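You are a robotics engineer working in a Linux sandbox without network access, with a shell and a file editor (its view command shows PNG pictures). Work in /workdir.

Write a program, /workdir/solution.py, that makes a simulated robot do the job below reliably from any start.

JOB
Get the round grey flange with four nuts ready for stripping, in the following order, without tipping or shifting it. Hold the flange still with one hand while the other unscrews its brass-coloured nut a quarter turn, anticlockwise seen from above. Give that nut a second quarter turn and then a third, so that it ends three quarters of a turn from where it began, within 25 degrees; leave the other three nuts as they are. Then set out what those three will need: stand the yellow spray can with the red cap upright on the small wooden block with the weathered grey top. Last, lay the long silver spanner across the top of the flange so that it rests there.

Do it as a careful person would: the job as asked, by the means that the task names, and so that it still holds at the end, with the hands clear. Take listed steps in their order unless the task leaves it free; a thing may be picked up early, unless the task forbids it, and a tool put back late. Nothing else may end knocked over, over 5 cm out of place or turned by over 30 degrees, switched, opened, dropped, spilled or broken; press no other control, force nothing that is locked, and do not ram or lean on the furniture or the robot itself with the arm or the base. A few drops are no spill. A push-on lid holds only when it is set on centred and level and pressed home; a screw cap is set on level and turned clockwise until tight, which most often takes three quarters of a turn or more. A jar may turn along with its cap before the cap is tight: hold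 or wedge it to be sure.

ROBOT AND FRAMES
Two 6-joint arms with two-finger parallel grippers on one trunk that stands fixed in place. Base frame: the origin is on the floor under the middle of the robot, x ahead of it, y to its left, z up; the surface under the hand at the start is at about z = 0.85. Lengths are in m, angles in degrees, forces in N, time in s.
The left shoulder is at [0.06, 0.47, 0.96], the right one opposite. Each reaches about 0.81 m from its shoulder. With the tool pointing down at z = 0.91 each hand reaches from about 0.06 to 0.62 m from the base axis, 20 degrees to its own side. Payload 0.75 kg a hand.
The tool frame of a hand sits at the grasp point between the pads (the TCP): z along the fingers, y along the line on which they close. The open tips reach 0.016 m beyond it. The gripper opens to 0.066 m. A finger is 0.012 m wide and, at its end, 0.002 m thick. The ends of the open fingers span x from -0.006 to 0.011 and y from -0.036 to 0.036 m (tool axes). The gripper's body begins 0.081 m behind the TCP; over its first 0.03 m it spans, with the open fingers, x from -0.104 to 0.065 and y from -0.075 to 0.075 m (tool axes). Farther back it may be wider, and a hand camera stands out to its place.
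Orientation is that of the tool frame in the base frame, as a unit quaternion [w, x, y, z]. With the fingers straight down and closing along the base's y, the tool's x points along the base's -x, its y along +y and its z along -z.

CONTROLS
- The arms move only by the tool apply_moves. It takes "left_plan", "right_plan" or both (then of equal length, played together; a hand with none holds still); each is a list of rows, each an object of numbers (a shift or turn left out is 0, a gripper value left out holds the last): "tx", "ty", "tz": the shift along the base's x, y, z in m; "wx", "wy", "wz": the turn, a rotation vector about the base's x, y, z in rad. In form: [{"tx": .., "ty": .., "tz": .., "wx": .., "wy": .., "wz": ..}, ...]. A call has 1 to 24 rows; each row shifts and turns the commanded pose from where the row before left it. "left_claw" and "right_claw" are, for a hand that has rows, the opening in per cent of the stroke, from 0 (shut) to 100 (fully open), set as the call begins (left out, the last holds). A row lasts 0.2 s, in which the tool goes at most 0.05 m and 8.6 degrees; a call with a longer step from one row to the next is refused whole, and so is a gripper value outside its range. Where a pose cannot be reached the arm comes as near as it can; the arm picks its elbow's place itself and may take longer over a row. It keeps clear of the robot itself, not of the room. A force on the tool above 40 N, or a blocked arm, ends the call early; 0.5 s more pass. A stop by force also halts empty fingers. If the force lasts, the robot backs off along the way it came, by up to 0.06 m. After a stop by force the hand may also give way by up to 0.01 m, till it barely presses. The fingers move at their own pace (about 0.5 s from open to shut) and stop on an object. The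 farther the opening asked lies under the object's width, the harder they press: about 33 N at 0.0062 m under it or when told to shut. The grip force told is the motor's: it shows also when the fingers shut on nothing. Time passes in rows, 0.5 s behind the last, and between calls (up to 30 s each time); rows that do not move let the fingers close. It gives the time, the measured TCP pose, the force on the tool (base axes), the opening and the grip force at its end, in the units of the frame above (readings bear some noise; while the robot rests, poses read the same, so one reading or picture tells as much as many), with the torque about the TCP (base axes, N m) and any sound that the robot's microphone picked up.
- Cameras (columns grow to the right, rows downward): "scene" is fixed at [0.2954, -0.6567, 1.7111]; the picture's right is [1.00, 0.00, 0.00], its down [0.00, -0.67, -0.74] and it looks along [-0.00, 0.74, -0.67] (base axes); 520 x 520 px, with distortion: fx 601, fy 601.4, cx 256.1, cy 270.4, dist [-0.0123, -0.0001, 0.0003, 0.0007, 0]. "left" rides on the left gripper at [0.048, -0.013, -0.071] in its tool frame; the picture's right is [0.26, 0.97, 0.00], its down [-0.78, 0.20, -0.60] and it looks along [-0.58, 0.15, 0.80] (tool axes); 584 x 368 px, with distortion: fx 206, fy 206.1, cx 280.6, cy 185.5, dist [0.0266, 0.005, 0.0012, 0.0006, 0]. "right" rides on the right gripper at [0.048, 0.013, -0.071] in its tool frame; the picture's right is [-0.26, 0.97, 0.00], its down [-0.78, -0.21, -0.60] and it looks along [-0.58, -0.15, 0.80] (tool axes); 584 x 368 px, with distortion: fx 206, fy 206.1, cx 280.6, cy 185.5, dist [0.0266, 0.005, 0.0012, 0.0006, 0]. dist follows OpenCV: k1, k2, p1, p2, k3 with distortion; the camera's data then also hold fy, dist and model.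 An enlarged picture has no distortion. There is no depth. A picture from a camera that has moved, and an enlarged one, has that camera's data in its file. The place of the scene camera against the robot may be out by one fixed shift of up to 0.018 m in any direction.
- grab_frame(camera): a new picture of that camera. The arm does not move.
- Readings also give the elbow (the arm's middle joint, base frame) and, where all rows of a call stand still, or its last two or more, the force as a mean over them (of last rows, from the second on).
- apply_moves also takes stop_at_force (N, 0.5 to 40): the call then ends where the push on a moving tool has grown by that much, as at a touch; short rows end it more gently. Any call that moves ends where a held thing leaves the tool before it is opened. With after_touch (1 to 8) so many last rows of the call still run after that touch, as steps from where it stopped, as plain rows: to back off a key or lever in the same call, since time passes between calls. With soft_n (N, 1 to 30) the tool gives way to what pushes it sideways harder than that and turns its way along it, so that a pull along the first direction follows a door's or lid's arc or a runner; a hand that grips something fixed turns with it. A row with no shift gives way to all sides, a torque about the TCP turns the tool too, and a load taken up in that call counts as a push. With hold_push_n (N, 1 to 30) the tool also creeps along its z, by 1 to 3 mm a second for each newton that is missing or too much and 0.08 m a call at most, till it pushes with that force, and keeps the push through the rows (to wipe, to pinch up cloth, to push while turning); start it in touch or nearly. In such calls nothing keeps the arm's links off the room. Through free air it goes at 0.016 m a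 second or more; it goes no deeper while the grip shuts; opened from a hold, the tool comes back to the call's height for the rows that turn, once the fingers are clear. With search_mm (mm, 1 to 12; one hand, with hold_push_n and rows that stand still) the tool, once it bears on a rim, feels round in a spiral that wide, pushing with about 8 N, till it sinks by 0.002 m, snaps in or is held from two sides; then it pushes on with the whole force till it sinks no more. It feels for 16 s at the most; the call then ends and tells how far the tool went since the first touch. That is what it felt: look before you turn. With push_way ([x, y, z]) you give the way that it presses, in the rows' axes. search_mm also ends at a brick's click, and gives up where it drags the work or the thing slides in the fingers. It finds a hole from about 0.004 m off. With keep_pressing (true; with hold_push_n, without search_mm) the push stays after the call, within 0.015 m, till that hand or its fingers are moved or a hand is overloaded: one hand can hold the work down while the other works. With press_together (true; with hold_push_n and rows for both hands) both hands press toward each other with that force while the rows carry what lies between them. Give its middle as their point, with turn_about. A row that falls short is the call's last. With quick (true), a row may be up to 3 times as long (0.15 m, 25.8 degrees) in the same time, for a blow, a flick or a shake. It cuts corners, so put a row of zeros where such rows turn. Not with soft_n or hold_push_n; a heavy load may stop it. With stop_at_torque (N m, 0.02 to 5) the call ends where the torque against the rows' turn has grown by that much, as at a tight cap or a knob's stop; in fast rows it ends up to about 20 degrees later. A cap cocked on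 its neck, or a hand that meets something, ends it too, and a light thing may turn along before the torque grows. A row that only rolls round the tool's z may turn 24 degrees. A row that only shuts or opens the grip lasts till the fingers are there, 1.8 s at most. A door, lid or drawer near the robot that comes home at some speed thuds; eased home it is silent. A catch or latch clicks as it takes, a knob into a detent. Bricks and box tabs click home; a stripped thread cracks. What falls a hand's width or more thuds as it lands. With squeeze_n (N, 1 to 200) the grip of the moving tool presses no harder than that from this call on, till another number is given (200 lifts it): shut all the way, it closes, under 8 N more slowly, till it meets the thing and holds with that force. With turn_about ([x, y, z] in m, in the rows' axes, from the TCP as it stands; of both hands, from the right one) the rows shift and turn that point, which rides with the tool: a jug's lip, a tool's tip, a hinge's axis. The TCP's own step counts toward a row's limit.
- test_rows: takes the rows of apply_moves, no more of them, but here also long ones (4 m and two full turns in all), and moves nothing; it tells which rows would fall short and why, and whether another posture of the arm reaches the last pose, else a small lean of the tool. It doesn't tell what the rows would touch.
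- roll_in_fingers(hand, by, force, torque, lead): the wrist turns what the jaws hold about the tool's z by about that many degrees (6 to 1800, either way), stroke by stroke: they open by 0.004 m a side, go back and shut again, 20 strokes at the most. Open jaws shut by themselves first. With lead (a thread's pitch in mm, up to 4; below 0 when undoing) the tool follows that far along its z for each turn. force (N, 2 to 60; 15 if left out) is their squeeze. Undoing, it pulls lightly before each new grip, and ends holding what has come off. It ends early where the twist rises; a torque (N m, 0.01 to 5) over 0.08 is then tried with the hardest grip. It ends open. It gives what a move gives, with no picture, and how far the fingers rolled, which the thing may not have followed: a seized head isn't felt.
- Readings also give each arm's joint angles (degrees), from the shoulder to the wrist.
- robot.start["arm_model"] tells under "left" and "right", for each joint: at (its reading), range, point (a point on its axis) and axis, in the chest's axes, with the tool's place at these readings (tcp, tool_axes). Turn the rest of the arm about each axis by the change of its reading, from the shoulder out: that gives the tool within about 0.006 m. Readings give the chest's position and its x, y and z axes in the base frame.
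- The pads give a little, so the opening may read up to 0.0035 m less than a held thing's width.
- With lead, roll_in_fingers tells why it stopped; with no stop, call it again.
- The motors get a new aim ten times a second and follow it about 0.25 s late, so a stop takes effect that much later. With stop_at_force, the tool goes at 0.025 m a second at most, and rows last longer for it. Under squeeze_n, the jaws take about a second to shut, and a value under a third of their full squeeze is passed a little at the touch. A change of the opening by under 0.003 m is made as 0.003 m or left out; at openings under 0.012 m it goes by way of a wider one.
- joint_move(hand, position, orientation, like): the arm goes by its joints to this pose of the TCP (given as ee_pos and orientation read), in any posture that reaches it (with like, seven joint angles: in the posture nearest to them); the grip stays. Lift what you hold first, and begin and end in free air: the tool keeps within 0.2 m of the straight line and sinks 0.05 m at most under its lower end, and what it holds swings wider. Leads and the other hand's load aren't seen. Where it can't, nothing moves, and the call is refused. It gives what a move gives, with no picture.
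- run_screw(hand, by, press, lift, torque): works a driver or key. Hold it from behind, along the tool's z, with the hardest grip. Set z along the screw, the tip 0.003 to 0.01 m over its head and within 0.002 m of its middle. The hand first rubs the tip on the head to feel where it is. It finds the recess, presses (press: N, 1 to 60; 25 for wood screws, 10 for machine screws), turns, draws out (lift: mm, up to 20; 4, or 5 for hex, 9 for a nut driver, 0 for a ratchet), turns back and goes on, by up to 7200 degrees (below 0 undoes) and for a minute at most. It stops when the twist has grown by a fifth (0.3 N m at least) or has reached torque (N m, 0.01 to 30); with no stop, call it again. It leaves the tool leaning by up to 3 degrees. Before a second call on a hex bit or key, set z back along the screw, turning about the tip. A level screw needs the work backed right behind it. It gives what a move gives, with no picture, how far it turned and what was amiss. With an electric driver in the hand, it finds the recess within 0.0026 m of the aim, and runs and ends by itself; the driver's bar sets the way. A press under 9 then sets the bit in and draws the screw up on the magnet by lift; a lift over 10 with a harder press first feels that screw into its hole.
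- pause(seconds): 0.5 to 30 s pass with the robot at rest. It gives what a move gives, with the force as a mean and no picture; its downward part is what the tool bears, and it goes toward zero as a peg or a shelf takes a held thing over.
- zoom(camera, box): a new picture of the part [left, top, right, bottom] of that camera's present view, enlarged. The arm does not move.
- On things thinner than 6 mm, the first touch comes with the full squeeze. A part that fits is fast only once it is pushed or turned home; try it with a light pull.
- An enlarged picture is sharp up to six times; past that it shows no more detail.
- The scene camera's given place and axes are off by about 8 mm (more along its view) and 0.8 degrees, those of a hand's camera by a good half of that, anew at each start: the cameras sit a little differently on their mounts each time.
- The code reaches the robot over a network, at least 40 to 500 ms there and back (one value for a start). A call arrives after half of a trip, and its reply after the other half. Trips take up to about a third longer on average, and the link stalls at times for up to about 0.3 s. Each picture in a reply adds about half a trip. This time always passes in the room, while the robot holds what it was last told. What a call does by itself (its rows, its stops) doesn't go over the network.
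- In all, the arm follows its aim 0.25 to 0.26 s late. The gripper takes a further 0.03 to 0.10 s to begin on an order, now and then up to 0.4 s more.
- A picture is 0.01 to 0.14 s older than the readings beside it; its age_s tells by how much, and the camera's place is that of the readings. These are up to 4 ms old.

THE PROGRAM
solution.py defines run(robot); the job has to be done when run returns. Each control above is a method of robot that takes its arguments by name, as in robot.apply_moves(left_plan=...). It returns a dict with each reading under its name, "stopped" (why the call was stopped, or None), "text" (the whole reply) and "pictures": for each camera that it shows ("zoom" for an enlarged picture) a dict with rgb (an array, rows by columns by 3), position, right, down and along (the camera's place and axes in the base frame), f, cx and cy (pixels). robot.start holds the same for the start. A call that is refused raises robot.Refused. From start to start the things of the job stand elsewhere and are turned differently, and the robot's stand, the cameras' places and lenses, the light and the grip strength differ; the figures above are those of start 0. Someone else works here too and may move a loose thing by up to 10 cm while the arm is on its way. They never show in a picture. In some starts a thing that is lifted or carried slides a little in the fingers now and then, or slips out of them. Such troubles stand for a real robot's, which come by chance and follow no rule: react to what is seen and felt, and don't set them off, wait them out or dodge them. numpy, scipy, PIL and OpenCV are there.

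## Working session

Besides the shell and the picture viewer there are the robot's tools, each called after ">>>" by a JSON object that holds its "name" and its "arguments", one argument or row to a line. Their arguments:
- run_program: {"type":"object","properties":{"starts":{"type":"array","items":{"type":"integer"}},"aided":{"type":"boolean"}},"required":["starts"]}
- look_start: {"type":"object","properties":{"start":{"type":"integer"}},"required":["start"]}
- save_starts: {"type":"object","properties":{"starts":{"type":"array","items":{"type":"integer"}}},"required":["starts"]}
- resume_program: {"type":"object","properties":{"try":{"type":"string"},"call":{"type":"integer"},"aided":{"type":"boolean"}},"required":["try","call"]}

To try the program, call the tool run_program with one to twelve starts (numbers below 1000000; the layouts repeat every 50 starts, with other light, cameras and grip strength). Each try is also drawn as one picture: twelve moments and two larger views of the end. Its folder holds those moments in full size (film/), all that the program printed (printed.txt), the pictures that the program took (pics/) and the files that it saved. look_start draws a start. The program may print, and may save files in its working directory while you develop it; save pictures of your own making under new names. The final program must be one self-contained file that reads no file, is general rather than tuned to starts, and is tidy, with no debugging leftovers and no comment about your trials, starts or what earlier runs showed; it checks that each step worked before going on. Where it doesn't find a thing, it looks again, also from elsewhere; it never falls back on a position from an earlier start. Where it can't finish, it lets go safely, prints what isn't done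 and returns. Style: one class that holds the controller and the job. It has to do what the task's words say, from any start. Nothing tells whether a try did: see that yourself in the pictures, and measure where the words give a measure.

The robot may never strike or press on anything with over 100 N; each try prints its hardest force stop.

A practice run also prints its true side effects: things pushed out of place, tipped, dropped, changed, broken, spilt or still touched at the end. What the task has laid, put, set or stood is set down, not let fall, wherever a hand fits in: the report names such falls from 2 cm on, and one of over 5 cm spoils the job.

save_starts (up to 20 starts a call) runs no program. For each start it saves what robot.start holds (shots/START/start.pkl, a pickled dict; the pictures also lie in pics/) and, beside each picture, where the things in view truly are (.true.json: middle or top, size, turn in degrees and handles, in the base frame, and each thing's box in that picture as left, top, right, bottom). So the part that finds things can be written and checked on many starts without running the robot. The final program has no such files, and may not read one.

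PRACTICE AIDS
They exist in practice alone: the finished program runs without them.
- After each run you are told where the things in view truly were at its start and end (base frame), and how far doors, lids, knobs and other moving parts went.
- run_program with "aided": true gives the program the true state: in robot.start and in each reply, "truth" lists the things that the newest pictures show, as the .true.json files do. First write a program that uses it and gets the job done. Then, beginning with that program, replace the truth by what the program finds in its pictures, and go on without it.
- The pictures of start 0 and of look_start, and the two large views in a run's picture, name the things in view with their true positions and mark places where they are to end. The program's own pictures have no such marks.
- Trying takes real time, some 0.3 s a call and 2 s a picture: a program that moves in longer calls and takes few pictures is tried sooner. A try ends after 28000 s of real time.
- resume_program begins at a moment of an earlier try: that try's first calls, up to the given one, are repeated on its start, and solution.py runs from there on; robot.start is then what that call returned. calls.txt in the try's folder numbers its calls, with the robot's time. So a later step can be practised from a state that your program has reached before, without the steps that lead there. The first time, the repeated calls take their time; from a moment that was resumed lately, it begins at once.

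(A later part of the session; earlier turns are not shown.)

```bash
cd /workdir; ls; wc -l src/*.py; cat src/a_head.py src/b_geom.py
```

```text
dev
pics
runs
shots
solution.py
src
start0
   40 src/a_head.py
   88 src/b_geom.py
  415 src/c_vision.py
  154 src/d_body.py
  123 src/e_plan.py
  599 src/f_job.py
 1419 total
"""Ready a bolted flange for stripping.

The right hand holds the flange down while the left turns the brass nut by three
quarter turns. Then the spray can is stood on the block and the spanner is laid
across the flange.

The scene camera gives the layout. The arms' readings are off by millimetres and
degrees, so each hand looks at a thing with its own camera before it touches it
and aims at the thing as it appears in that arm's own readings.

A pose is a pair (position, rotation matrix) in the base frame. A thing's pose has
its origin on the bench under its middle. Angles are in degrees.
"""
from collections import namedtuple
from itertools import product

import cv2
import numpy as np
from scipy.ndimage import gaussian_filter1d
from scipy.optimize import differential_evolution
from scipy.spatial.transform import Rotation

UP = np.array([0.0, 0.0, 1.0])
BENCH_Z = 0.85

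# The things of the job (m). The flange's x axis points at the brass nut.
FLANGE_R, BORE_R, FLANGE_H, BOLT_R = 0.075, 0.030, 0.034, 0.054
NUT_FLATS, BRASS_TOP, STUD_R, STUD_TOP = 0.019, 0.0513, 0.0053, 0.056
CAN_R, CAN_H, CAP_R = 0.0312, 0.235, 0.0278
BLOCK = (0.150, 0.070, 0.040)
BEAM, NAIL_TOP = (0.420, 0.090, 0.070), 0.102
SPANNER_L, SPANNER_W, SPANNER_H = 0.268, 0.0147, 0.0065
TOP = dict(flange=FLANGE_H, block=BLOCK[2], beam=BEAM[2], spanner=SPANNER_H, can=CAN_H)

# The robot (m).
HANDS = ("left", "right")
SHOULDER = dict(left=np.array([0.06, 0.47, 0.96]), right=np.array([0.06, -0.47, 0.96]))
UPPER_ARM, FOREARM, WRIST_TO_TCP = 0.3059, 0.300, 0.1997
MAX_DROOP, MAX_WRIST_BEND = np.radians([81.3, 118.0])
FULL_GAP, TIP_Z = 0.066, 0.0156


# ------------------------------------------------------------------ geometry

def turn(axis, degrees):
    """Rotation matrix of a turn about a unit axis."""
    return Rotation.from_rotvec(np.radians(degrees) * np.asarray(axis, float)).as_matrix()


def rotvec(matrix):
    return Rotation.from_matrix(matrix).as_rotvec()


def swing_between(a, b):
    """Rotation vector of the shortest turn from one unit vector to another."""
    axis = np.cross(a, b)
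    sine = np.linalg.norm(axis)
    return axis * np.arctan2(sine, a @ b) / max(sine, 1e-12)


def heading(vector):
    return float(np.degrees(np.arctan2(vector[1], vector[0])))


def azimuth(hand, point):
    """The heading of a point from a hand's shoulder."""
    return heading(np.asarray(point)[:2] - SHOULDER[hand][:2])


def bearing(degrees):
    """Level unit vector with this heading."""
    return np.array([np.cos(np.radians(degrees)), np.sin(np.radians(degrees)), 0.0])


def wrap(degrees, period=360.0):
    return (degrees + period / 2) % period - period / 2


def level_distance(a, b):
    return float(np.hypot(a[0] - b[0], a[1] - b[1]))


def tool_axes(yaw, pitch, roll=0.0):
    """Tool orientation; the fingers point level at pitch 0 and straight down at 90."""
    down = np.diag([-1.0, 1.0, -1.0])
    return turn(UP, yaw) @ turn([0, 1, 0], pitch - 90) @ down @ turn(UP, roll)


def on_bench(x, y, yaw=0.0):
    return np.array([x, y, BENCH_Z]), turn(UP, yaw)


def place(pose, points):
    """Points given in a pose's own frame, in the frame that the pose is given in."""
    return pose[0] + np.asarray(points, float) @ pose[1].T


def local(pose, points):
    return (np.asarray(points, float) - pose[0]) @ pose[1]


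def yaw_of(pose):
    return heading(pose[1][:, 0])


def tilt_of(pose):
    return float(np.degrees(np.arccos(np.clip(pose[1][2, 2], -1, 1))))


def compose(outer, inner):
    return place(outer, inner[0]), outer[1] @ inner[1]


def relative(frame, pose):
    return local(frame, pose[0]), frame[1].T @ pose[1]


def shifted(pose, by):
    return pose[0] + by, pose[1]


def backed(pose, by):
    """A hand's pose drawn back along its fingers."""
    return shifted(pose, -by * pose[1][:, 2])


def without(layout, *names):
    return {name: pose for name, pose in layout.items() if name not in names}
```

```bash
cd /workdir; cat src/c_vision.py
```

```text
# -------------------------------------------------------------------- vision

# What the inside of an edge has against its outside, as weights on: lighter,
# darker, bluer, yellower, redder, greener. A clear edge scores 1 or more.
LIGHTER = np.array([9.0, 0, 0, 0, 0, 0])
DARKER = np.array([0, 5.0, 0, 0, 0, 0])
GREYER = np.array([0, 0, 11.0, 0, 0, 0])
YELLOWER = np.array([0, 0, 0, 5.0, 0, 0])
REDDER = np.array([0, 0, 0, 0, 5.0, 0])
GREENER = np.array([0, 0, 0, 0, 0, 5.0])


def project(view, points):
    """Pixels at which points show; those behind the camera land far outside."""
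    d = np.asarray(points, float) - view["position"]
    depth = d @ view["along"]
    x, y = (np.clip(d @ view[a] / np.maximum(depth, 1e-4), -4, 4) for a in ("right", "down"))
    k1, k2, p1, p2, k3 = view.get("dist", np.zeros(5))
    r2 = x * x + y * y
    gain = 1 + r2 * (k1 + r2 * (k2 + r2 * k3))
    gain = np.maximum(gain, 0.7)
    u = x * gain + 2 * p1 * x * y + p2 * (r2 + 2 * x * x)
    v = y * gain + p1 * (r2 + 2 * y * y) + 2 * p2 * x * y
    pixels = np.stack([view["f"] * u + view["cx"], view.get("fy", view["f"]) * v + view["cy"]], -1)
    return np.where(depth[..., None] > 1e-4, pixels, -1e4)


def sample(image, pixels):
    """Image values at an array of pixels; 0 outside the image."""
    count = pixels.size // 2
    table = np.resize(pixels.astype(np.float32), (count // 256 + 1, 256, 2))
    values = cv2.remap(image, table, None, cv2.INTER_LINEAR)
    return values.reshape(-1, *image.shape[2:])[:count].reshape(pixels.shape[:-1] + image.shape[2:])


def colour_maps(rgb):
    """Lightness, blueness and redness of each pixel."""
    r, g, b = cv2.split(cv2.GaussianBlur(rgb.astype(np.float32), (0, 0), 0.7))
    return cv2.merge([(r + g + b) / 765, (b - r) / (b + r + 20), (r - g) / (r + g + 20)])


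def make_view(picture):
    """A picture with its colour maps, a mask that is 1 where nothing hides it, and the bench's colour."""
    view = dict(picture, maps=colour_maps(picture["rgb"]), clear=np.ones(picture["rgb"].shape[:2], np.float32))
    return dict(view, wood=wood_colour(view))


def masked(view, hulls, margin):
    """The view without what lies behind these convex hulls, or within a margin of them (degrees)."""
    clear = np.ones_like(view["clear"])
    for hull in hulls:
        ahead = hull[(hull - view["position"]) @ view["along"] > 0.004]
        if len(ahead) > 2:
            pixels = project(dict(view, dist=np.zeros(5)), ahead)
            cv2.fillConvexPoly(clear, cv2.convexHull(pixels.astype(np.int32)), 0)
    size = 2 * int(np.radians(margin) * view["f"]) + 1
    return dict(view, clear=view["clear"] * cv2.erode(clear, np.ones((size, size))))


def ramp(value, low, high):
    return np.clip((value - low) / (high - low), 0, 1)


def wood_colour(view):
    """Lightness, blueness and redness of the bench top in this view."""
    x, y = np.meshgrid(np.arange(0.25, 0.75, 0.01), np.arange(-0.7, 0.7, 0.01))
    pixels = project(view, np.dstack([x, y, np.full_like(x, BENCH_Z)]))
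    seen = sample(view["maps"], pixels)[sample(view["clear"], pixels) > 0.99]
    light, blue, red = seen.T
    wood = seen[(light > 0.35) & (blue < -0.06) & (blue > -0.4) & (red < 0.2)]
    return np.median(wood, axis=0) if len(wood) > 30 else np.array([0.8, -0.18, 0.07])


def surface_classes(maps, wood):
    """How well each pixel matches the surfaces that matter, from 0 to 1."""
    light, blue, red = maps[..., 0] / wood[0], maps[..., 1] - wood[1], maps[..., 2] - wood[2]
    plain = ramp(blue, 0.45, 0.35) * ramp(np.abs(red + 0.05), 0.16, 0.10)
    return dict(
        wood=ramp(blue, 0.08, 0.03) * ramp(blue, -0.22, -0.14) * ramp(light, 0.35, 0.5) * ramp(red, 0.2, 0.12),
        flange=plain * ramp(blue, 0.11, 0.17) * ramp(light, 0.3, 0.42) * ramp(light, 0.98, 0.86),
        block=plain * ramp(blue, 0.01, 0.05) * ramp(blue, 0.20, 0.15) * ramp(light, 0.42, 0.55) * ramp(light, 1.04, 0.96),
        beam=plain * ramp(blue + light - 1, 0.04, 0.12) * ramp(light, 0.98, 1.04),
        spanner=plain * ramp(blue, 0.04, 0.13) * ramp(light, 0.35, 0.5),
        red=ramp(red, 0.15, 0.25) * ramp(maps[..., 1], -0.15, -0.25) * ramp(light, 0.1, 0.2),
        yellow=ramp(blue, -0.18, -0.32) * ramp(red, 0.14, 0.07) * ramp(light, 0.15, 0.3))


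def surfaces_at(view, points):
    """The surface classes that show at points, 0 where they are hidden, and which of the points show."""
    pixels = project(view, points)
    clear = sample(view["clear"], pixels) > 0.99
    classes = surface_classes(sample(view["maps"], pixels), view["wood"])
    return {surface: match * clear for surface, match in classes.items()}, clear


def bareness(views, points):
    """For each point, how surely one of the views sees bare bench through it, from 0 to 1."""
    return np.max([surfaces_at(view, points)[0]["wood"] for view in views], axis=0)


def templates(name, u, v):
    """(surface, region, weight) triples that describe a flat-topped thing from above."""
    def box(length, width):
        return (np.abs(u) < length / 2) & (np.abs(v) < width / 2)

    r = np.hypot(u, v)
    if name == "flange":
        return [("flange", (r > BORE_R + 0.003) & (r < FLANGE_R - 0.003), 1.0),
                ("flange", (r > FLANGE_R + 0.01) & (r < FLANGE_R + 0.04), -0.8),
                ("flange", r < BORE_R - 0.005, -0.15)]
    if name == "spanner":
        beside = (np.abs(u) < 0.09) & (np.abs(np.abs(v) - 0.022) < 0.006)
        beyond = (np.abs(np.abs(u) - 0.165) < 0.02) & (np.abs(v) < 0.008)
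        return [("spanner", box(0.24, 0.010), 1.0), ("spanner", beside & (v > 0), -0.6),
                ("spanner", beside & (v < 0), -0.6), ("spanner", beyond, -0.5)]
    length, width, _ = BLOCK if name == "block" else BEAM
    return [(name, box(length - 0.006, width - 0.006), 1.0),
            (name, box(length + 0.05, width + 0.05) & ~box(length + 0.01, width + 0.01), -0.9)]


def peaks(points, scores, apart, count):
    """Indices of the best scores whose points lie this far apart."""
    found, scores = [], scores.copy()
    while len(found) < count and scores.max(initial=0) > 0.15:
        found.append(scores.argmax())
        scores[np.linalg.norm(points - points[found[-1]], axis=1) < apart] = -1
    return found


def search_flat(view, name, near, reach):
    """The likeliest places of a flat-topped thing that stands level with a point, within reach: [(pose, score)]."""
    step = 0.003 if name == "spanner" else 0.004
    half = int(dict(flange=0.12, block=0.12, spanner=0.19, beam=0.25)[name] / step)
    span = int(reach / step) + half
    x, y = np.meshgrid(*[np.arange(-span, span + 1) * step] * 2)
    feet = near + np.dstack([x, y, np.zeros_like(x)])
    classes, clear = surfaces_at(view, feet + TOP[name] * UP)

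    def mean_over(surface, region, least):
        kernel = (region / region.sum()).astype(np.float32)
        total, seen = (cv2.filter2D(a.astype(np.float32), -1, kernel, borderType=cv2.BORDER_CONSTANT)
                       for a in (classes[surface], clear))
        return total / np.maximum(seen, least)

    u, v = np.meshgrid(*[np.arange(-half, half + 1) * step] * 2)
    yaws = np.arange(0.0, 180.0, dict(flange=180, block=9, spanner=3, beam=4)[name])
    scores = np.array([sum(weight * mean_over(surface, region, 0.5 if weight > 0 else 0.3)
                           for surface, region, weight in templates(name, c * u + s * v, c * v - s * u))
                       for c, s, _ in map(bearing, yaws)])
    inside = np.hypot(x, y) <= reach
    feet, best, yaw = feet[inside], scores.max(axis=0)[inside], yaws[scores.argmax(axis=0)][inside]
    return [((feet[k], turn(UP, yaw[k] + flip)), best[k])
            for k in peaks(feet, best, 0.04, 5) for flip in ((0, 180) if name == "spanner" else (0,))]


# Spots on and beside the can: whether red or yellow, the weight, and the place toward the eye, aside and up.
CAN_SPOTS = np.array(
    [(red, 1, *(radius * bearing(angle)[:2]), height) for red, radius, heights in [
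        (1, CAP_R, (0.194, 0.211, 0.228)), (1, CAN_R, (0.031, 0.044, 0.174)), (0, CAN_R, (0.006, 0.018, 0.057, 0.11, 0.161))]
     for height in heights for angle in (-55, 0, 55)]
    + [(height > 0.18, -1, 0, side * (CAN_R + 0.006), height) for side in (1, -1) for height in (0.08, 0.14, 0.20, 0.22)]
    + [(1, -1, -CAP_R, aside, CAN_H + 0.008) for aside in (-0.01, 0.01)])


def search_can(view, near, reach, rise, frames):
    """The likeliest places of the can, its middle this high over a point and turned by one of these frames."""
    x, y, z = np.meshgrid(*[np.arange(-reach, reach, 0.004)] * 2, rise)
    middles = near + np.stack([x, y, z], -1)[np.hypot(x, y) <= reach]
    if reach > 0.1:
        classes = surfaces_at(view, middles[:, None] + np.outer([0, 0.03, 0.09], frames[0][2, 2] * UP))[0]
        middles = middles[(classes["yellow"] + classes["red"]).max(axis=1) > 0.3]
    red, weights, places = CAN_SPOTS[:, 0] > 0, CAN_SPOTS[:, 1], CAN_SPOTS[:, 2:] - CAN_H / 2 * UP
    scores = []
    for frame in frames:
        aside = np.cross(frame[:, 2], view["position"] - middles)
        aside /= np.linalg.norm(aside, axis=1, keepdims=True)
        axes = np.stack([np.cross(aside, frame[:, 2]), aside, np.broadcast_to(frame[:, 2], aside.shape)], axis=1)
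        classes, clear = surfaces_at(view, middles[:, None] + places @ axes)
        scores.append(np.where(red, classes["red"], classes["yellow"]) @ weights / np.maximum(clear[:, weights > 0].sum(axis=1), 18))
    best, frame = np.max(scores, axis=0), np.array(frames)[np.argmax(scores, axis=0)]
    return [((middles[k] - CAN_H / 2 * frame[k][:, 2], frame[k]), best[k]) for k in peaks(middles, best, 0.012, 8)]


def line(a, b, count, kind):
    """Edge points (position, direction, kind) from a to b, with the inside on their left."""
    a, b = np.asarray(a, float), np.asarray(b, float)
    along = (np.arange(count)[:, None] + 0.5) / count
    return np.c_[a + along * (b - a), np.tile(np.r_[(b - a) / np.linalg.norm(b - a), kind], (count, 1))]


def arc(radius, z, start, end, count, kind, centre=(0.0, 0.0)):
    a = np.radians(start + (end - start) * (np.arange(count) + 0.5) / count)
    way = np.sign(end - start)
    return np.c_[centre[0] + radius * np.cos(a), centre[1] + radius * np.sin(a), np.full(count, z),
                 -way * np.sin(a), way * np.cos(a), np.zeros(count), np.tile(kind, (count, 1))]


def polygon(corners, z, spacing, kind):
    pairs = zip(corners, corners[1:] + corners[:1])
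    return np.vstack([line([*a, z], [*b, z], max(2, round(level_distance(a, b) / spacing)), kind) for a, b in pairs])


def facing(eye, radius):
    """Headings between which a round upright thing's wall faces the eye."""
    half = np.degrees(np.arccos(min(1.0, radius / max(np.hypot(eye[0], eye[1]), 1e-6))))
    return heading(eye) - half, heading(eye) + half


def flanks(eye, radius, low, high, count, kind):
    left, right = (radius * bearing(a) for a in facing(eye, radius))
    return np.vstack([line(right + low * UP, right + high * UP, count, kind),
                      line(left + high * UP, left + low * UP, count, kind)])


def flange_outline(eye):
    start, end = facing(eye, FLANGE_R)
    count = int((end - start) / 5)
    parts = [arc(FLANGE_R, FLANGE_H, end, start + 360, 72 - count, GREYER),
             arc(BORE_R, FLANGE_H, 360, 0, 40, LIGHTER + GREYER)]
    if count > 8:
        parts += [arc(FLANGE_R, FLANGE_H, start + 10, end - 10, count, LIGHTER),
                  arc(FLANGE_R, 0.0, start + 10, end - 10, count // 2, (GREYER + DARKER) / 2),
                  flanks(eye, FLANGE_R, 0.003, FLANGE_H - 0.003, 3, GREYER)]
    return np.vstack(parts)


def nut_outline(eye):
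    """The brass nut's top face, with a corner on the x axis, and the end of its stud."""
    corners = [tuple(NUT_FLATS / np.sqrt(3) * bearing(60 * k)[:2]) for k in range(6)]
    edges = polygon(corners, BRASS_TOP, 0.0012, YELLOWER + LIGHTER)
    start, end = facing(eye, STUD_R)
    return np.vstack([edges, arc(STUD_R, BRASS_TOP, start, end, 10, DARKER)])


def can_outline(eye):
    """The can's flanks, its foot, the edges of its two red bands and its cap."""
    start, end = facing(eye, CAN_R)
    front = start + 15, end - 15
    parts = [flanks(eye, CAN_R, 0.055, 0.160, 14, YELLOWER), flanks(eye, CAP_R, 0.192, 0.222, 10, REDDER)]
    parts += [arc(radius, z, *front, 10, kind) for radius, z, kind in [
        (CAN_R, 0.0, YELLOWER), (CAN_R, 0.0248, REDDER), (CAN_R, 0.0498, GREENER),
        (CAN_R, 0.1682, REDDER), (CAN_R, 0.1806, GREENER), (CAP_R, 0.1868, REDDER)]]
    if eye[2] > CAN_H:
        parts.append(arc(0.0244, CAN_H, end + 35, start + 325, 14, REDDER))
    return np.vstack(parts)


def slab_outline(size, kind):
    x, y = size[0] / 2, size[1] / 2
    return polygon([(x, y), (-x, y), (-x, -y), (x, -y)], size[2], size[1] / 14, kind)


def spanner_outline(eye):
    """The spanner with its ring at -x and its open jaw at +x."""
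    w, z = SPANNER_W / 2, SPANNER_H
    jaw = [(0.100, -w), (0.111, -0.0193), (0.128, -0.0175), (0.134, -0.0098), (0.116, -0.0098), (0.111, 0.0)]
    jaw += [(x, -y) for x, y in reversed(jaw[:-1])]
    return np.vstack([line([-0.10, -w, z], [0.098, -w, z], 36, GREYER), line([0.098, w, z], [-0.10, w, z], 36, GREYER),
                      arc(0.016, z, 35, 325, 18, GREYER, (-0.118, 0)), arc(0.010, z, 360, 0, 12, GREYER, (-0.118, 0))]
                     + [line([*a, z], [*b, z], 3, GREYER) for a, b in zip(jaw, jaw[1:])])


def fingers_outline(gap):
    """The ends of both fingers as the hand's own camera sees them, in the tool frame."""
    corners = np.array([(0.0136, 0.0132, -0.025), (0.0085, 0.0027, 0), (0.0085, -0.0003, 0),
                        (-0.0009, -0.0003, 0), (-0.0099, 0.0022, -0.025)]) + [0, gap / 2, TIP_Z]
    edges = [(corners[0], corners[1]), (corners[2], corners[3]), (corners[3], corners[4])]
    edges += [(b * [1, -1, 1], a * [1, -1, 1]) for a, b in edges]
    return np.vstack([line(a, b, 12, DARKER) for a, b in edges])


OUTLINES = dict(flange=flange_outline, can=can_outline, spanner=spanner_outline,
                block=lambda eye: slab_outline(BLOCK, 1.3 * GREYER),
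                beam=lambda eye: slab_outline(BEAM, (LIGHTER + GREYER) * 0.7))


LEAST_MATCH = dict(flange=0.5, can=0.55, spanner=0.5, block=0.5, beam=0.4)


def nudged(pose, change):
    """A pose shifted by change[:3] and turned about its own origin by the rotation vector change[3:]."""
    return pose[0] + change[:3], Rotation.from_rotvec(change[3:]).as_matrix() @ pose[1]


def find_edges(view, pixels, normals, kinds, window):
    """For each point, the offset along its normal to the likeliest edge, and that edge's strength."""
    blur = max(1.0, window / 4)
    steps = np.arange(-int(2.5 * window + 3 * blur), int(2.5 * window + 3 * blur) + 1)
    spots = pixels[:, None] + steps[None, :, None] * normals[:, None]
    sideways = blur * normals[:, None, ::-1] * [1, -1]
    profile = sum(sample(view["maps"], spots + k * sideways) for k in (-1, 0, 1)) / 3
    fall = -gaussian_filter1d(profile, blur, axis=1, order=1, mode="nearest") * 2.5 * np.hypot(blur, 1.2)
    response = (np.maximum(np.stack([fall, -fall], -1), 0).reshape(*fall.shape[:2], 6) * kinds[:, None]).sum(-1)
    response *= gaussian_filter1d(sample(view["clear"], spots), blur, axis=1) > 0.98
    before, middle, after = response[:, :-2], response[:, 1:-1], response[:, 2:]
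    peak = (middle > before) & (middle >= after) & (before > 0) & (after > 0)
    score = peak * np.tanh(middle) * np.exp(-0.5 * (steps[1:-1] / window) ** 2)
    row, best = np.arange(len(pixels)), score.argmax(axis=1)
    a, b, c = before[row, best], middle[row, best], after[row, best]
    offset = steps[1:-1][best] + 0.5 * (c - a) / np.maximum(2 * b - a - c, 1e-6)
    found = score[row, best] > 0.01
    return np.where(found, offset, 0.0), found * ramp(b, 0.15, 0.7)


def fit(view, outline, guess, spread, window):
    """Draw an outline onto the picture's edges.

    spread holds how far the guess may be off (x, y, z in m, then turns about them in
    degrees) and window how far its edges may be from the true ones (m). Returns the
    pose, the share of the visible outline that lies on edges, and the share visible.
    """
    prior = np.r_[spread[:3], np.radians(spread[3:])] ** -2.0
    pose = guess
    middle = place(guess, outline(local(guess, view["position"]))[:, :3]).mean(axis=0)
    scale = view["f"] / np.linalg.norm(middle - view["position"])
    finest = max(1.2, 0.0006 * scale)
    for width in np.r_[np.geomspace(max(window * scale, finest), finest, 9), finest, finest]:
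        edges = outline(local(pose, view["position"]))
        pixels = project(view, place(pose, edges[:, :3]))
        along = project(view, place(pose, edges[:, :3] + 1e-4 * edges[:, 3:6])) - pixels
        normals = along[:, ::-1] * [-1, 1] / (np.linalg.norm(along, axis=1, keepdims=True) + 1e-12)
        visible = sample(view["clear"], pixels) > 0.99
        offset, strength = find_edges(view, pixels, normals, edges[:, 6:], width)
        slopes = np.stack([((project(view, place(nudged(pose, 1e-5 * axis), edges[:, :3])) - pixels)
                            * normals).sum(axis=1) / 1e-5 for axis in np.eye(6)], axis=1) * visible[:, None]
        strayed = np.r_[pose[0] - guess[0], rotvec(pose[1] @ guess[1].T)]
        change = np.zeros(6)
        for _ in range(4):
            weight = strength / (1 + ((offset - slopes @ change) / (0.6 * width)) ** 2) ** 2 / width ** 2
            change = np.linalg.solve(slopes.T @ (weight[:, None] * slopes) + np.diag(prior),
                                     slopes.T @ (weight * offset) - prior * strayed)
        pose = nudged(pose, change)
    on_edge = strength * (np.abs(offset - slopes @ change) < 1.3 * finest) * visible
    return pose, float(on_edge.sum() / max(visible.sum(), 1)), float(visible.mean())


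def face_brass(view, flange):
    """The flange's pose turned so that its x axis points at the brass nut, and how clear that is.

    Anticlockwise from the brass nut come the bright, the black and the rusty one.
    """
    yaws = np.arange(0, 360, 2)
    ring = [0.0075 * bearing(a) + z * UP for a in range(0, 360, 30) for z in (FLANGE_H + 0.008, FLANGE_H + 0.013)]
    pixels = project(view, place(flange, [BOLT_R * bearing(yaw) + np.array(ring) for yaw in yaws]))
    maps, clear = sample(view["maps"], pixels), sample(view["clear"], pixels) > 0.99
    face = project(view, place(flange, [[r * bearing(yaw) + FLANGE_H * UP for yaw in yaws] for r in (0.036, 0.070)]))
    grey = np.median(sample(view["maps"], face)[sample(view["clear"], face) >= sample(view["clear"], face).max()], axis=0)
    light, blue, red = maps[..., 0] / grey[0], maps[..., 1] - grey[1], maps[..., 2] - grey[2]
    looks = [2 * ramp(blue, -0.15, -0.45) * ramp(red / np.minimum(blue, -0.01), -0.42, -0.3),
             ramp(light, 1.05, 1.5) * ramp(blue, -0.2, -0.12),
             ramp(light, 0.85, 0.5) * ramp(blue, -0.2, -0.12),
             1.5 * ramp(red, 0.08, 0.22) * ramp(red / np.minimum(blue, -0.01), -0.35, -0.47)]
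    score = sum(np.roll((look * clear).mean(axis=1), -45 * k) for k, look in enumerate(looks))
    score = gaussian_filter1d(score, 1.5, mode="wrap")
    best = score.argmax()
    rival = score[np.abs(wrap(yaws - yaws[best])) > 30].max()
    return (flange[0], flange[1] @ turn(UP, yaws[best])), float(score[best] - rival)


def fit_nut(view, flange):
    """The brass nut's pose, with a corner on its x axis, and how well that fits."""
    guesses = [compose(flange, ([BOLT_R, 0, 0], turn(UP, yaw))) for yaw in range(0, 60, 15)]
    fits = [fit(view, nut_outline, guess, [0.002, 0.002, 0.0005, 0.01, 0.01, 10], 0.002) for guess in guesses]
    pose, support, visible = max(fits, key=lambda result: result[1])
    return pose, support * min(1.0, visible / 0.5)


def through_nut(flange, fitted):
    """The flange's pose turned to point exactly at the fitted nut, if that fit is good."""
    nut, support = fitted
    return (flange[0], flange[1] @ turn(UP, heading(local(flange, nut[0])))) if support > 0.4 else flange


def locate(view, name, areas, slant):
    """A thing's pose, or None. Each area is a point level with the thing's foot and a reach around it.

    The view's level may be off by slant degrees.
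    """
    spread = [0.02, 0.02, 0.004 * slant, slant, slant, 0.01 if name in ("flange", "can") else 8]
    best, most = None, LEAST_MATCH[name]
    for area in areas:
        if name == "can":
            rises = CAN_H / 2 + 0.004 * np.arange(-int(2 * slant - 1), int(2 * slant))
            candidates = search_can(view, *area, rises, [np.eye(3)])
        else:
            candidates = search_flat(view, name, *area)
        for pose, score in candidates:
            fitted, support, visible = fit(view, OUTLINES[name], pose, spread, 0.005 if name == "can" else 0.008)
            match = (support * min(1.0, visible / 0.4) + score) / 2
            if match > most:
                best, most = fitted, match
    return best


RESTS_ON = dict(can="block", spanner="flange")
CAN_POINTS = np.array([CAN_R * bearing(a) + z * UP for a in range(0, 360, 30) for z in (0, 0.06, 0.12, CAN_H)])
FLANGE_POINTS = np.array([(FLANGE_R + 0.002) * bearing(a) + z * UP for a in range(0, 360, 15) for z in (0, FLANGE_H)])


def seek(view, layout, name, near, reach, slant):
    """Locate a thing on the bench or on top of what it belongs on, leaving out what hides it or looks like it."""
    hulls = [place(layout[other], points) for other, points, matters in [
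        ("can", CAN_POINTS, name != "can"), ("flange", FLANGE_POINTS, name == "spanner")] if matters and other in layout]
    areas, base = [(on_bench(*near[:2])[0], reach)], RESTS_ON.get(name)
    if base in layout and level_distance(layout[base][0], near) < reach + 0.07:
        areas.append((layout[base][0] + TOP[base] * UP, 0.07))
    return locate(masked(view, hulls, 0), name, areas, slant)


def at_rest(name, seen):
    """A seen pose set level, on the bench or on top of what the thing belongs on."""
    top = TOP[RESTS_ON[name]] if name in RESTS_ON else 0.0
    return shifted(on_bench(*seen[0][:2], yaw_of(seen)), top * (seen[0][2] > BENCH_Z + top / 2) * UP)
```

```bash
cd /workdir; cat src/d_body.py src/e_plan.py
```

```text
# ------------------------------------------------- the robot's body in the room

def finger_corners(side, gap):
    """Corners of one finger's hull in the tool frame: four at the tip, the middle and the root."""
    y = gap / 2 + np.array([0, 0.003, 0.003, 0, 0.003, 0.022, 0.021, 0.003, 0.004, 0.022, 0.022, 0.004])
    x = [0.0085, 0.0085, -0.0015, -0.0015, 0.030, 0.030, -0.029, -0.029, 0.02, 0.02, -0.02, -0.02]
    z = [TIP_Z] * 4 + [-0.045, -0.045, -0.052, -0.052] + [-0.076] * 4
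    return np.c_[x, side * y, z]


def finger_points(gap):
    hulls = [finger_corners(side, gap) for side in (1, -1)]
    return np.vstack([c[:4] + t * (c[4:8] - c[:4]) for c in hulls for t in np.linspace(0, 1, 6)] + [c[8:] for c in hulls])


# Rail, wrist, hand camera and the two parts of the camera block: low and high corners in the tool frame.
BODY_BOXES = np.array([[(-0.020, -0.075, -0.098), (0.020, 0.075, -0.075)],
                       [(-0.031, -0.031, -0.230), (0.029, 0.031, -0.078)],
                       [(0.020, -0.027, -0.097), (0.067, 0.027, -0.072)],
                       [(-0.090, -0.022, -0.142), (-0.030, 0.022, -0.107)],
                       [(-0.118, -0.022, -0.133), (-0.088, 0.022, -0.096)]])


def box_surface(low, high, spacing=0.02):
    axes = [np.linspace(a, b, int((b - a) / spacing) + 2) for a, b in zip(low, high)]
    grid = np.stack(np.meshgrid(*axes), -1).reshape(-1, 3)
    return grid[(np.isclose(grid, low) | np.isclose(grid, high)).any(axis=1)]


BODY_POINTS = np.vstack([box_surface(*box) for box in BODY_BOXES])


def box_distance(points, low, high):
    beyond = np.maximum(low - points, points - high)
    return np.linalg.norm(np.maximum(beyond, 0), axis=-1) + np.minimum(beyond.max(axis=-1), 0)


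def post_distance(points, radius, height):
    radial, above = np.hypot(points[..., 0], points[..., 1]) - radius, points[..., 2] - height
    return np.hypot(np.maximum(radial, 0), np.maximum(above, 0)) + np.minimum(np.maximum(radial, above), 0)


def hand_distance(points, gap):
    """Distance to a hand from points given in its tool frame."""
    taper = ramp(points[:, 2:], TIP_Z, -0.045)
    high = [0.0085, gap / 2 + 0.003, TIP_Z] + taper * [0.022, 0.019, 0]
    low = [-0.0015, -gap / 2 - 0.003, -0.076] - taper * [0.028, 0.019, 0]
    return np.min([0.92 * box_distance(points, low, high)] + [box_distance(points, *box) for box in BODY_BOXES], axis=0)


def thing_distance(name, pose, points):
    """Distance from points in the room to one thing, to the flange's nuts or to the other hand."""
    p = local(pose, points)
    if name == "hand":
        return hand_distance(p, FULL_GAP / 2)
    if name == "nuts":
        return np.min([post_distance(p - BOLT_R * bearing(a), 0.012, STUD_TOP) for a in (0, 90, 180, 270)], axis=0)
    if name in ("flange", "can"):
        return post_distance(p, FLANGE_R if name == "flange" else CAN_R, TOP[name])
    sizes = dict(block=[BLOCK], beam=[BEAM, (BEAM[0] - 0.04, 0.015, NAIL_TOP)], spanner=[(SPANNER_L, 0.04, SPANNER_H)])
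    return np.min([box_distance(p, (-x / 2, -y / 2, -1), (x / 2, y / 2, z)) for x, y, z in sizes[name]], axis=0)


def room_clearance(layout, points, but=()):
    """The least distance from points to the things of a layout."""
    return min([thing_distance(name, pose, points).min() for name, pose in layout.items() if name not in but] + [1.0])


def reach_slack(hand, pose):
    """How much farther out the wrist could go at this height."""
    wrist = pose[0] - WRIST_TO_TCP * pose[1][:, 2] - SHOULDER[hand]
    lowest_elbow = UPPER_ARM * np.cos(MAX_DROOP)
    if wrist[2] > (UPPER_ARM + FOREARM) * np.cos(MAX_DROOP):
        farthest = np.sqrt(max((UPPER_ARM + FOREARM) ** 2 - wrist[2] ** 2, 0))
    else:
        farthest = UPPER_ARM * np.sin(MAX_DROOP) + np.sqrt(max(FOREARM ** 2 - (wrist[2] - lowest_elbow) ** 2, 0))
    return farthest - np.hypot(wrist[0], wrist[1])


def elbow_and_wrist(hand, pose):
    wrist = pose[0] - WRIST_TO_TCP * pose[1][:, 2] - SHOULDER[hand]
    span = np.linalg.norm(wrist)
    bend = np.arccos(np.clip((UPPER_ARM ** 2 + span ** 2 - FOREARM ** 2) / (2 * UPPER_ARM * span), -1, 1))
    droop = np.arccos(wrist[2] / span) - bend
    elbow = UPPER_ARM * (np.sin(droop) * bearing(heading(wrist)) + np.cos(droop) * UP)
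    return SHOULDER[hand] + elbow, SHOULDER[hand] + wrist


def within_reach(hand, pose, slack=0.02):
    """The pose, drawn toward the shoulder as far as the arm's length and the wrist's bend demand."""
    inward = -bearing(azimuth(hand, pose[0]))
    pose = shifted(pose, max(slack - reach_slack(hand, pose), 0) * inward)
    while level_distance(pose[0], SHOULDER[hand]) > 0.25:
        elbow, wrist = elbow_and_wrist(hand, pose)
        if (wrist - elbow) @ pose[1][:, 2] > FOREARM * np.cos(MAX_WRIST_BEND):
            break
        pose = shifted(pose, 0.01 * inward)
    return pose


def arm_coordinates(hand, pose):
    """A pose as heading, distance and height from the shoulder, swing from upright, and roll."""
    toward = azimuth(hand, pose[0])
    axes = turn(UP, -toward) @ pose[1]
    swing = swing_between(-UP, axes[:, 2])
    roll = heading(-Rotation.from_rotvec(-swing).apply(axes[:, 0]))
    return np.array([toward, level_distance(pose[0], SHOULDER[hand]), pose[0][2], swing[0], swing[1], roll])


def arm_pose(hand, coordinates):
    toward, distance, height, *swing, roll = coordinates
    position = SHOULDER[hand] * [1, 1, 0] + distance * bearing(toward) + height * UP
    return position, turn(UP, toward) @ Rotation.from_rotvec([*swing, 0]).as_matrix() @ tool_axes(roll, 90)


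def arm_clearance(layout, hand, pose, but=()):
    """The least distance from the forearm and elbow to the things of a layout."""
    elbow, wrist = elbow_and_wrist(hand, pose)
    forearm = np.linspace(elbow, wrist, 12)
    return min(room_clearance(layout, forearm, but) - 0.035, room_clearance(layout, elbow[None], but) - 0.055)


def hand_clearance(layout, hand, pose, gap, but=()):
    """The least distance from a hand and its arm to the things of a layout."""
    points = place(pose, np.vstack([finger_points(gap), BODY_POINTS]))
    return min(room_clearance(layout, points, but), arm_clearance(layout, hand, pose, but))


def lack(clearance, wanted):
    """A cost that is 0 from the wanted clearance on and 1 where none is left."""
    return np.maximum(1 - np.asarray(clearance) / wanted, 0) ** 2


def route(layout, hand, start, goal, gap, load=None, lowest=0.0):
    """Poses from start to goal: up, round the shoulder and down, as low as the things allow.

    load holds points of what the hand carries, in its tool frame.
    """
    def clearance(pose):
        carried = 1.0 if load is None else room_clearance(layout, place(pose, load))
        return min(hand_clearance(layout, hand, pose, gap), carried)

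    a, b = arm_coordinates(hand, start), arm_coordinates(hand, goal)
    wanted = min(0.035, clearance(start) - 0.002, clearance(goal) - 0.002)
    choices = []
    for cruise in np.arange(max(min(a[2], b[2], 1.2), lowest), 1.29, 0.03):
        over = [np.r_[end[:2], max(end[2], cruise), end[3:]] for end in (a, b)]
        across = [within_reach(hand, arm_pose(hand, c)) for c in np.linspace(*over, 11)]
        choices.append((min(map(clearance, across)), across))
        if choices[-1][0] >= wanted:
            break
    return max(choices, key=lambda choice: choice[0])[1] + [goal]


# ------------------------------------------------------------------ planning

NUT_GAP, NUT_HOVER, STROKE_ROOM = 0.034, 0.030, 66.0
SPANNER_GAP, CAP_GRIP_Z = 0.040, 0.212
SPANNER_POINTS = np.array([(x, y * (1 if abs(x) > 0.09 else 0.4), 0)
                           for x in np.linspace(-0.5, 0.5, 13) * SPANNER_L for y in (-0.019, 0.019)])
LOAD_POINTS = dict(can=CAN_POINTS, spanner=SPANNER_POINTS)


def nut_pose(flange, yaw, lean):
    """The left hand round the brass nut, leaning by a level rotation vector (degrees)."""
    axes = Rotation.from_rotvec([*lean, 0], degrees=True).as_matrix() @ tool_axes(yaw, 90)
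    return place(flange, [BOLT_R, 0, FLANGE_H + 0.0125]) - axes @ [0.002, 0, TIP_Z - 0.0035], axes


def press_pose(spot, yaw, pitch, roll=0.0):
    """A shut hand with the lowest corner of its fingertips on a spot."""
    axes = tool_axes(yaw, pitch, roll)
    tips = np.vstack([finger_corners(side, 0.0)[:4] for side in (1, -1)]) @ axes.T
    weights = np.exp((tips[:, 2].min() - tips[:, 2]) / 0.001)
    return spot - weights @ tips / weights.sum(), axes


def cap_pose(foot, pitch):
    """The right hand round the cap of a can whose foot is here."""
    return foot + CAP_GRIP_Z * UP, tool_axes(azimuth("right", foot), pitch)


def plan_hold(layout):
    """How both hands fit onto the flange, clear of each other and of the other things.

    Returns the plan's cost, the right hand's pose in the flange's frame, and the left
    hand's lean and the yaw from which it has room to turn.
    """
    flange = layout["flange"]
    shut, ajar = finger_points(0.0), finger_points(NUT_GAP)
    toward = {hand: azimuth(hand, flange[0]) for hand in HANDS}

    def pressing(angle, radius, slant, pitch, roll):
        spot = flange[0] - radius * bearing(toward["right"] + angle) + FLANGE_H * UP
        return press_pose(spot, toward["right"] + slant, pitch, roll)

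    def cost(choice):
        angle, radius, slant, pitch, roll, yaw, *lean = choice
        right = pressing(*choice[:5])
        left = [nut_pose(flange, toward["left"] + yaw + turned, lean) for turned in np.linspace(0, STROKE_ROOM, 4)]
        raised = [backed(left[0], NUT_HOVER), backed(left[3], NUT_HOVER), backed(left[1], 0.07)]
        fingers, body = place(right, shut), place(right, BODY_POINTS)
        points = np.vstack([fingers, body])
        apart = hand_distance(np.vstack([local(pose, points) for pose in left + raised]), NUT_GAP).min()
        left_points = np.vstack([place(pose, ajar) for pose in left] + [place(pose, BODY_POINTS) for pose in left[::3]])
        slack = dict(right=reach_slack("right", right), left=reach_slack("left", raised[0]))
        return (3 * lack(apart, 0.03)
                + 2 * lack(slack["right"], 0.012) + 0.1 * lack(slack["right"], 0.03)
                + 2 * lack(slack["left"], 0.015) + 0.5 * lack(slack["left"], 0.04)
                + 3 * lack(min(body[:, 2].min() - BENCH_Z, thing_distance("flange", flange, body).min()), 0.018)
                + 2 * lack(thing_distance("nuts", flange, points).min(), 0.010)
                + 8 * lack(thing_distance("flange", flange, fingers).min() + 0.01, 0.01)
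                + 0.4 * lack(FLANGE_R - radius, 0.015)
                + 3 * lack(hand_clearance(layout, "right", right, 0.0, but=["flange"]), 0.025)
                + 3 * lack(room_clearance(layout, left_points, but=["flange"]), 0.015)
                + 0.08 * (roll / 90) ** 2 + 0.08 * (slant / 45) ** 2 + 0.05 * ((45 - pitch) / 25) ** 2
                + 0.2 * (np.hypot(*lean) / 22) ** 2 + 0.3 * (np.hypot(*lean) / 22) ** 6)

    bounds = [(-130, 130), (0.040, 0.071), (-50, 50), (14, 65), (-100, 100), (-150, 150 - STROKE_ROOM), (-26, 26), (-26, 26)]
    best = None
    for seed in range(3):
        result = differential_evolution(cost, bounds, popsize=9, maxiter=60, tol=0, mutation=(0.4, 0.9),
                                        recombination=0.8, strategy="randtobest1bin", polish=False, seed=seed)
        best = result if best is None or result.fun < best.fun else best
        if best.fun < 0.8:
            break
    return best.fun, relative(flange, pressing(*best.x[:5])), best.x[6:], toward["left"] + best.x[5]


def plan_aside(layout, pressing, views):
    """The nearest bare spot of the bench where the can is out of the pressing arm's way, or None."""
    can, others = layout["can"][0], without(layout, "can")
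    for distance, way in product(np.arange(0.06, 0.26, 0.02), range(0, 360, 15)):
        spot = can + distance * bearing(way)
        path = np.vstack([foot + CAN_POINTS for foot in np.linspace(can, spot, 5)[1:]])
        footing = [spot + r * bearing(a) for r in (0.02, 0.05) for a in range(0, 360, 30)]
        if (0.30 < level_distance(spot, SHOULDER["right"]) < 0.55 and room_clearance(others, path) > 0.02
                and hand_clearance(dict(can=on_bench(*spot[:2])), "right", pressing, 0.0) > 0.055
                and bareness(views, footing).min() > 0.5):
            return spot
    return None


def awkwardness(layout, hand, pose, gap, but):
    """A cost for a pose that lies near the arm's limits or near things."""
    wrist = elbow_and_wrist(hand, pose)[1]
    return (3 * lack(0.03 - level_distance(within_reach(hand, backed(pose, 0.04), 0.04)[0], backed(pose, 0.04)[0]), 0.03)
            + 3 * lack(170 - abs(arm_coordinates(hand, pose)[5]), 40)
            + 3 * lack(level_distance(wrist, SHOULDER[hand]) - 0.08, 0.08)
            + 3 * lack(hand_clearance(layout, hand, pose, gap, but), 0.03))


def plan_lay(layout, views, grip):
    """The cost and the pose of the best way to lay the spanner between the nuts with this grip."""
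    choices = []
    for yaw in (45, 135, 225, 315):
        laid = compose(layout["flange"], (FLANGE_H * UP, turn(UP, yaw)))
        ends = place(laid, [(x, y, 0) for x in (-0.145, -0.125, -0.105, 0.105, 0.125, 0.145) for y in (-0.02, 0, 0.02)])
        hand = compose(laid, grip)
        choices.append((awkwardness(layout, "left", hand, SPANNER_GAP, ["flange", "spanner"])
                        + 4 * lack(room_clearance(layout, place(laid, SPANNER_POINTS), ["flange", "spanner"]), 0.02)
                        + 3 * (1 - bareness(views, ends).mean())
                        + 0.2 * (arm_coordinates("left", hand)[5] / 120) ** 2, laid))
    return min(choices, key=lambda choice: choice[0])


def plan_spanner_grip(layout, views):
    """The left hand's pose in the spanner's frame that suits both picking it up and laying it."""
    def cost(choice):
        grip = press_pose(np.zeros(3), *choice)
        pick = compose(layout["spanner"], grip)
        return (awkwardness(layout, "left", pick, SPANNER_GAP, ["spanner"]) + plan_lay(layout, views, grip)[0]
                + 0.2 * (arm_coordinates("left", pick)[5] / 120) ** 2 + 0.5 * ((88 - choice[1]) / 30) ** 2)

    return press_pose(np.zeros(3), *min(product((0, 180), (88, 80, 72, 64, 56)), key=cost))
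```

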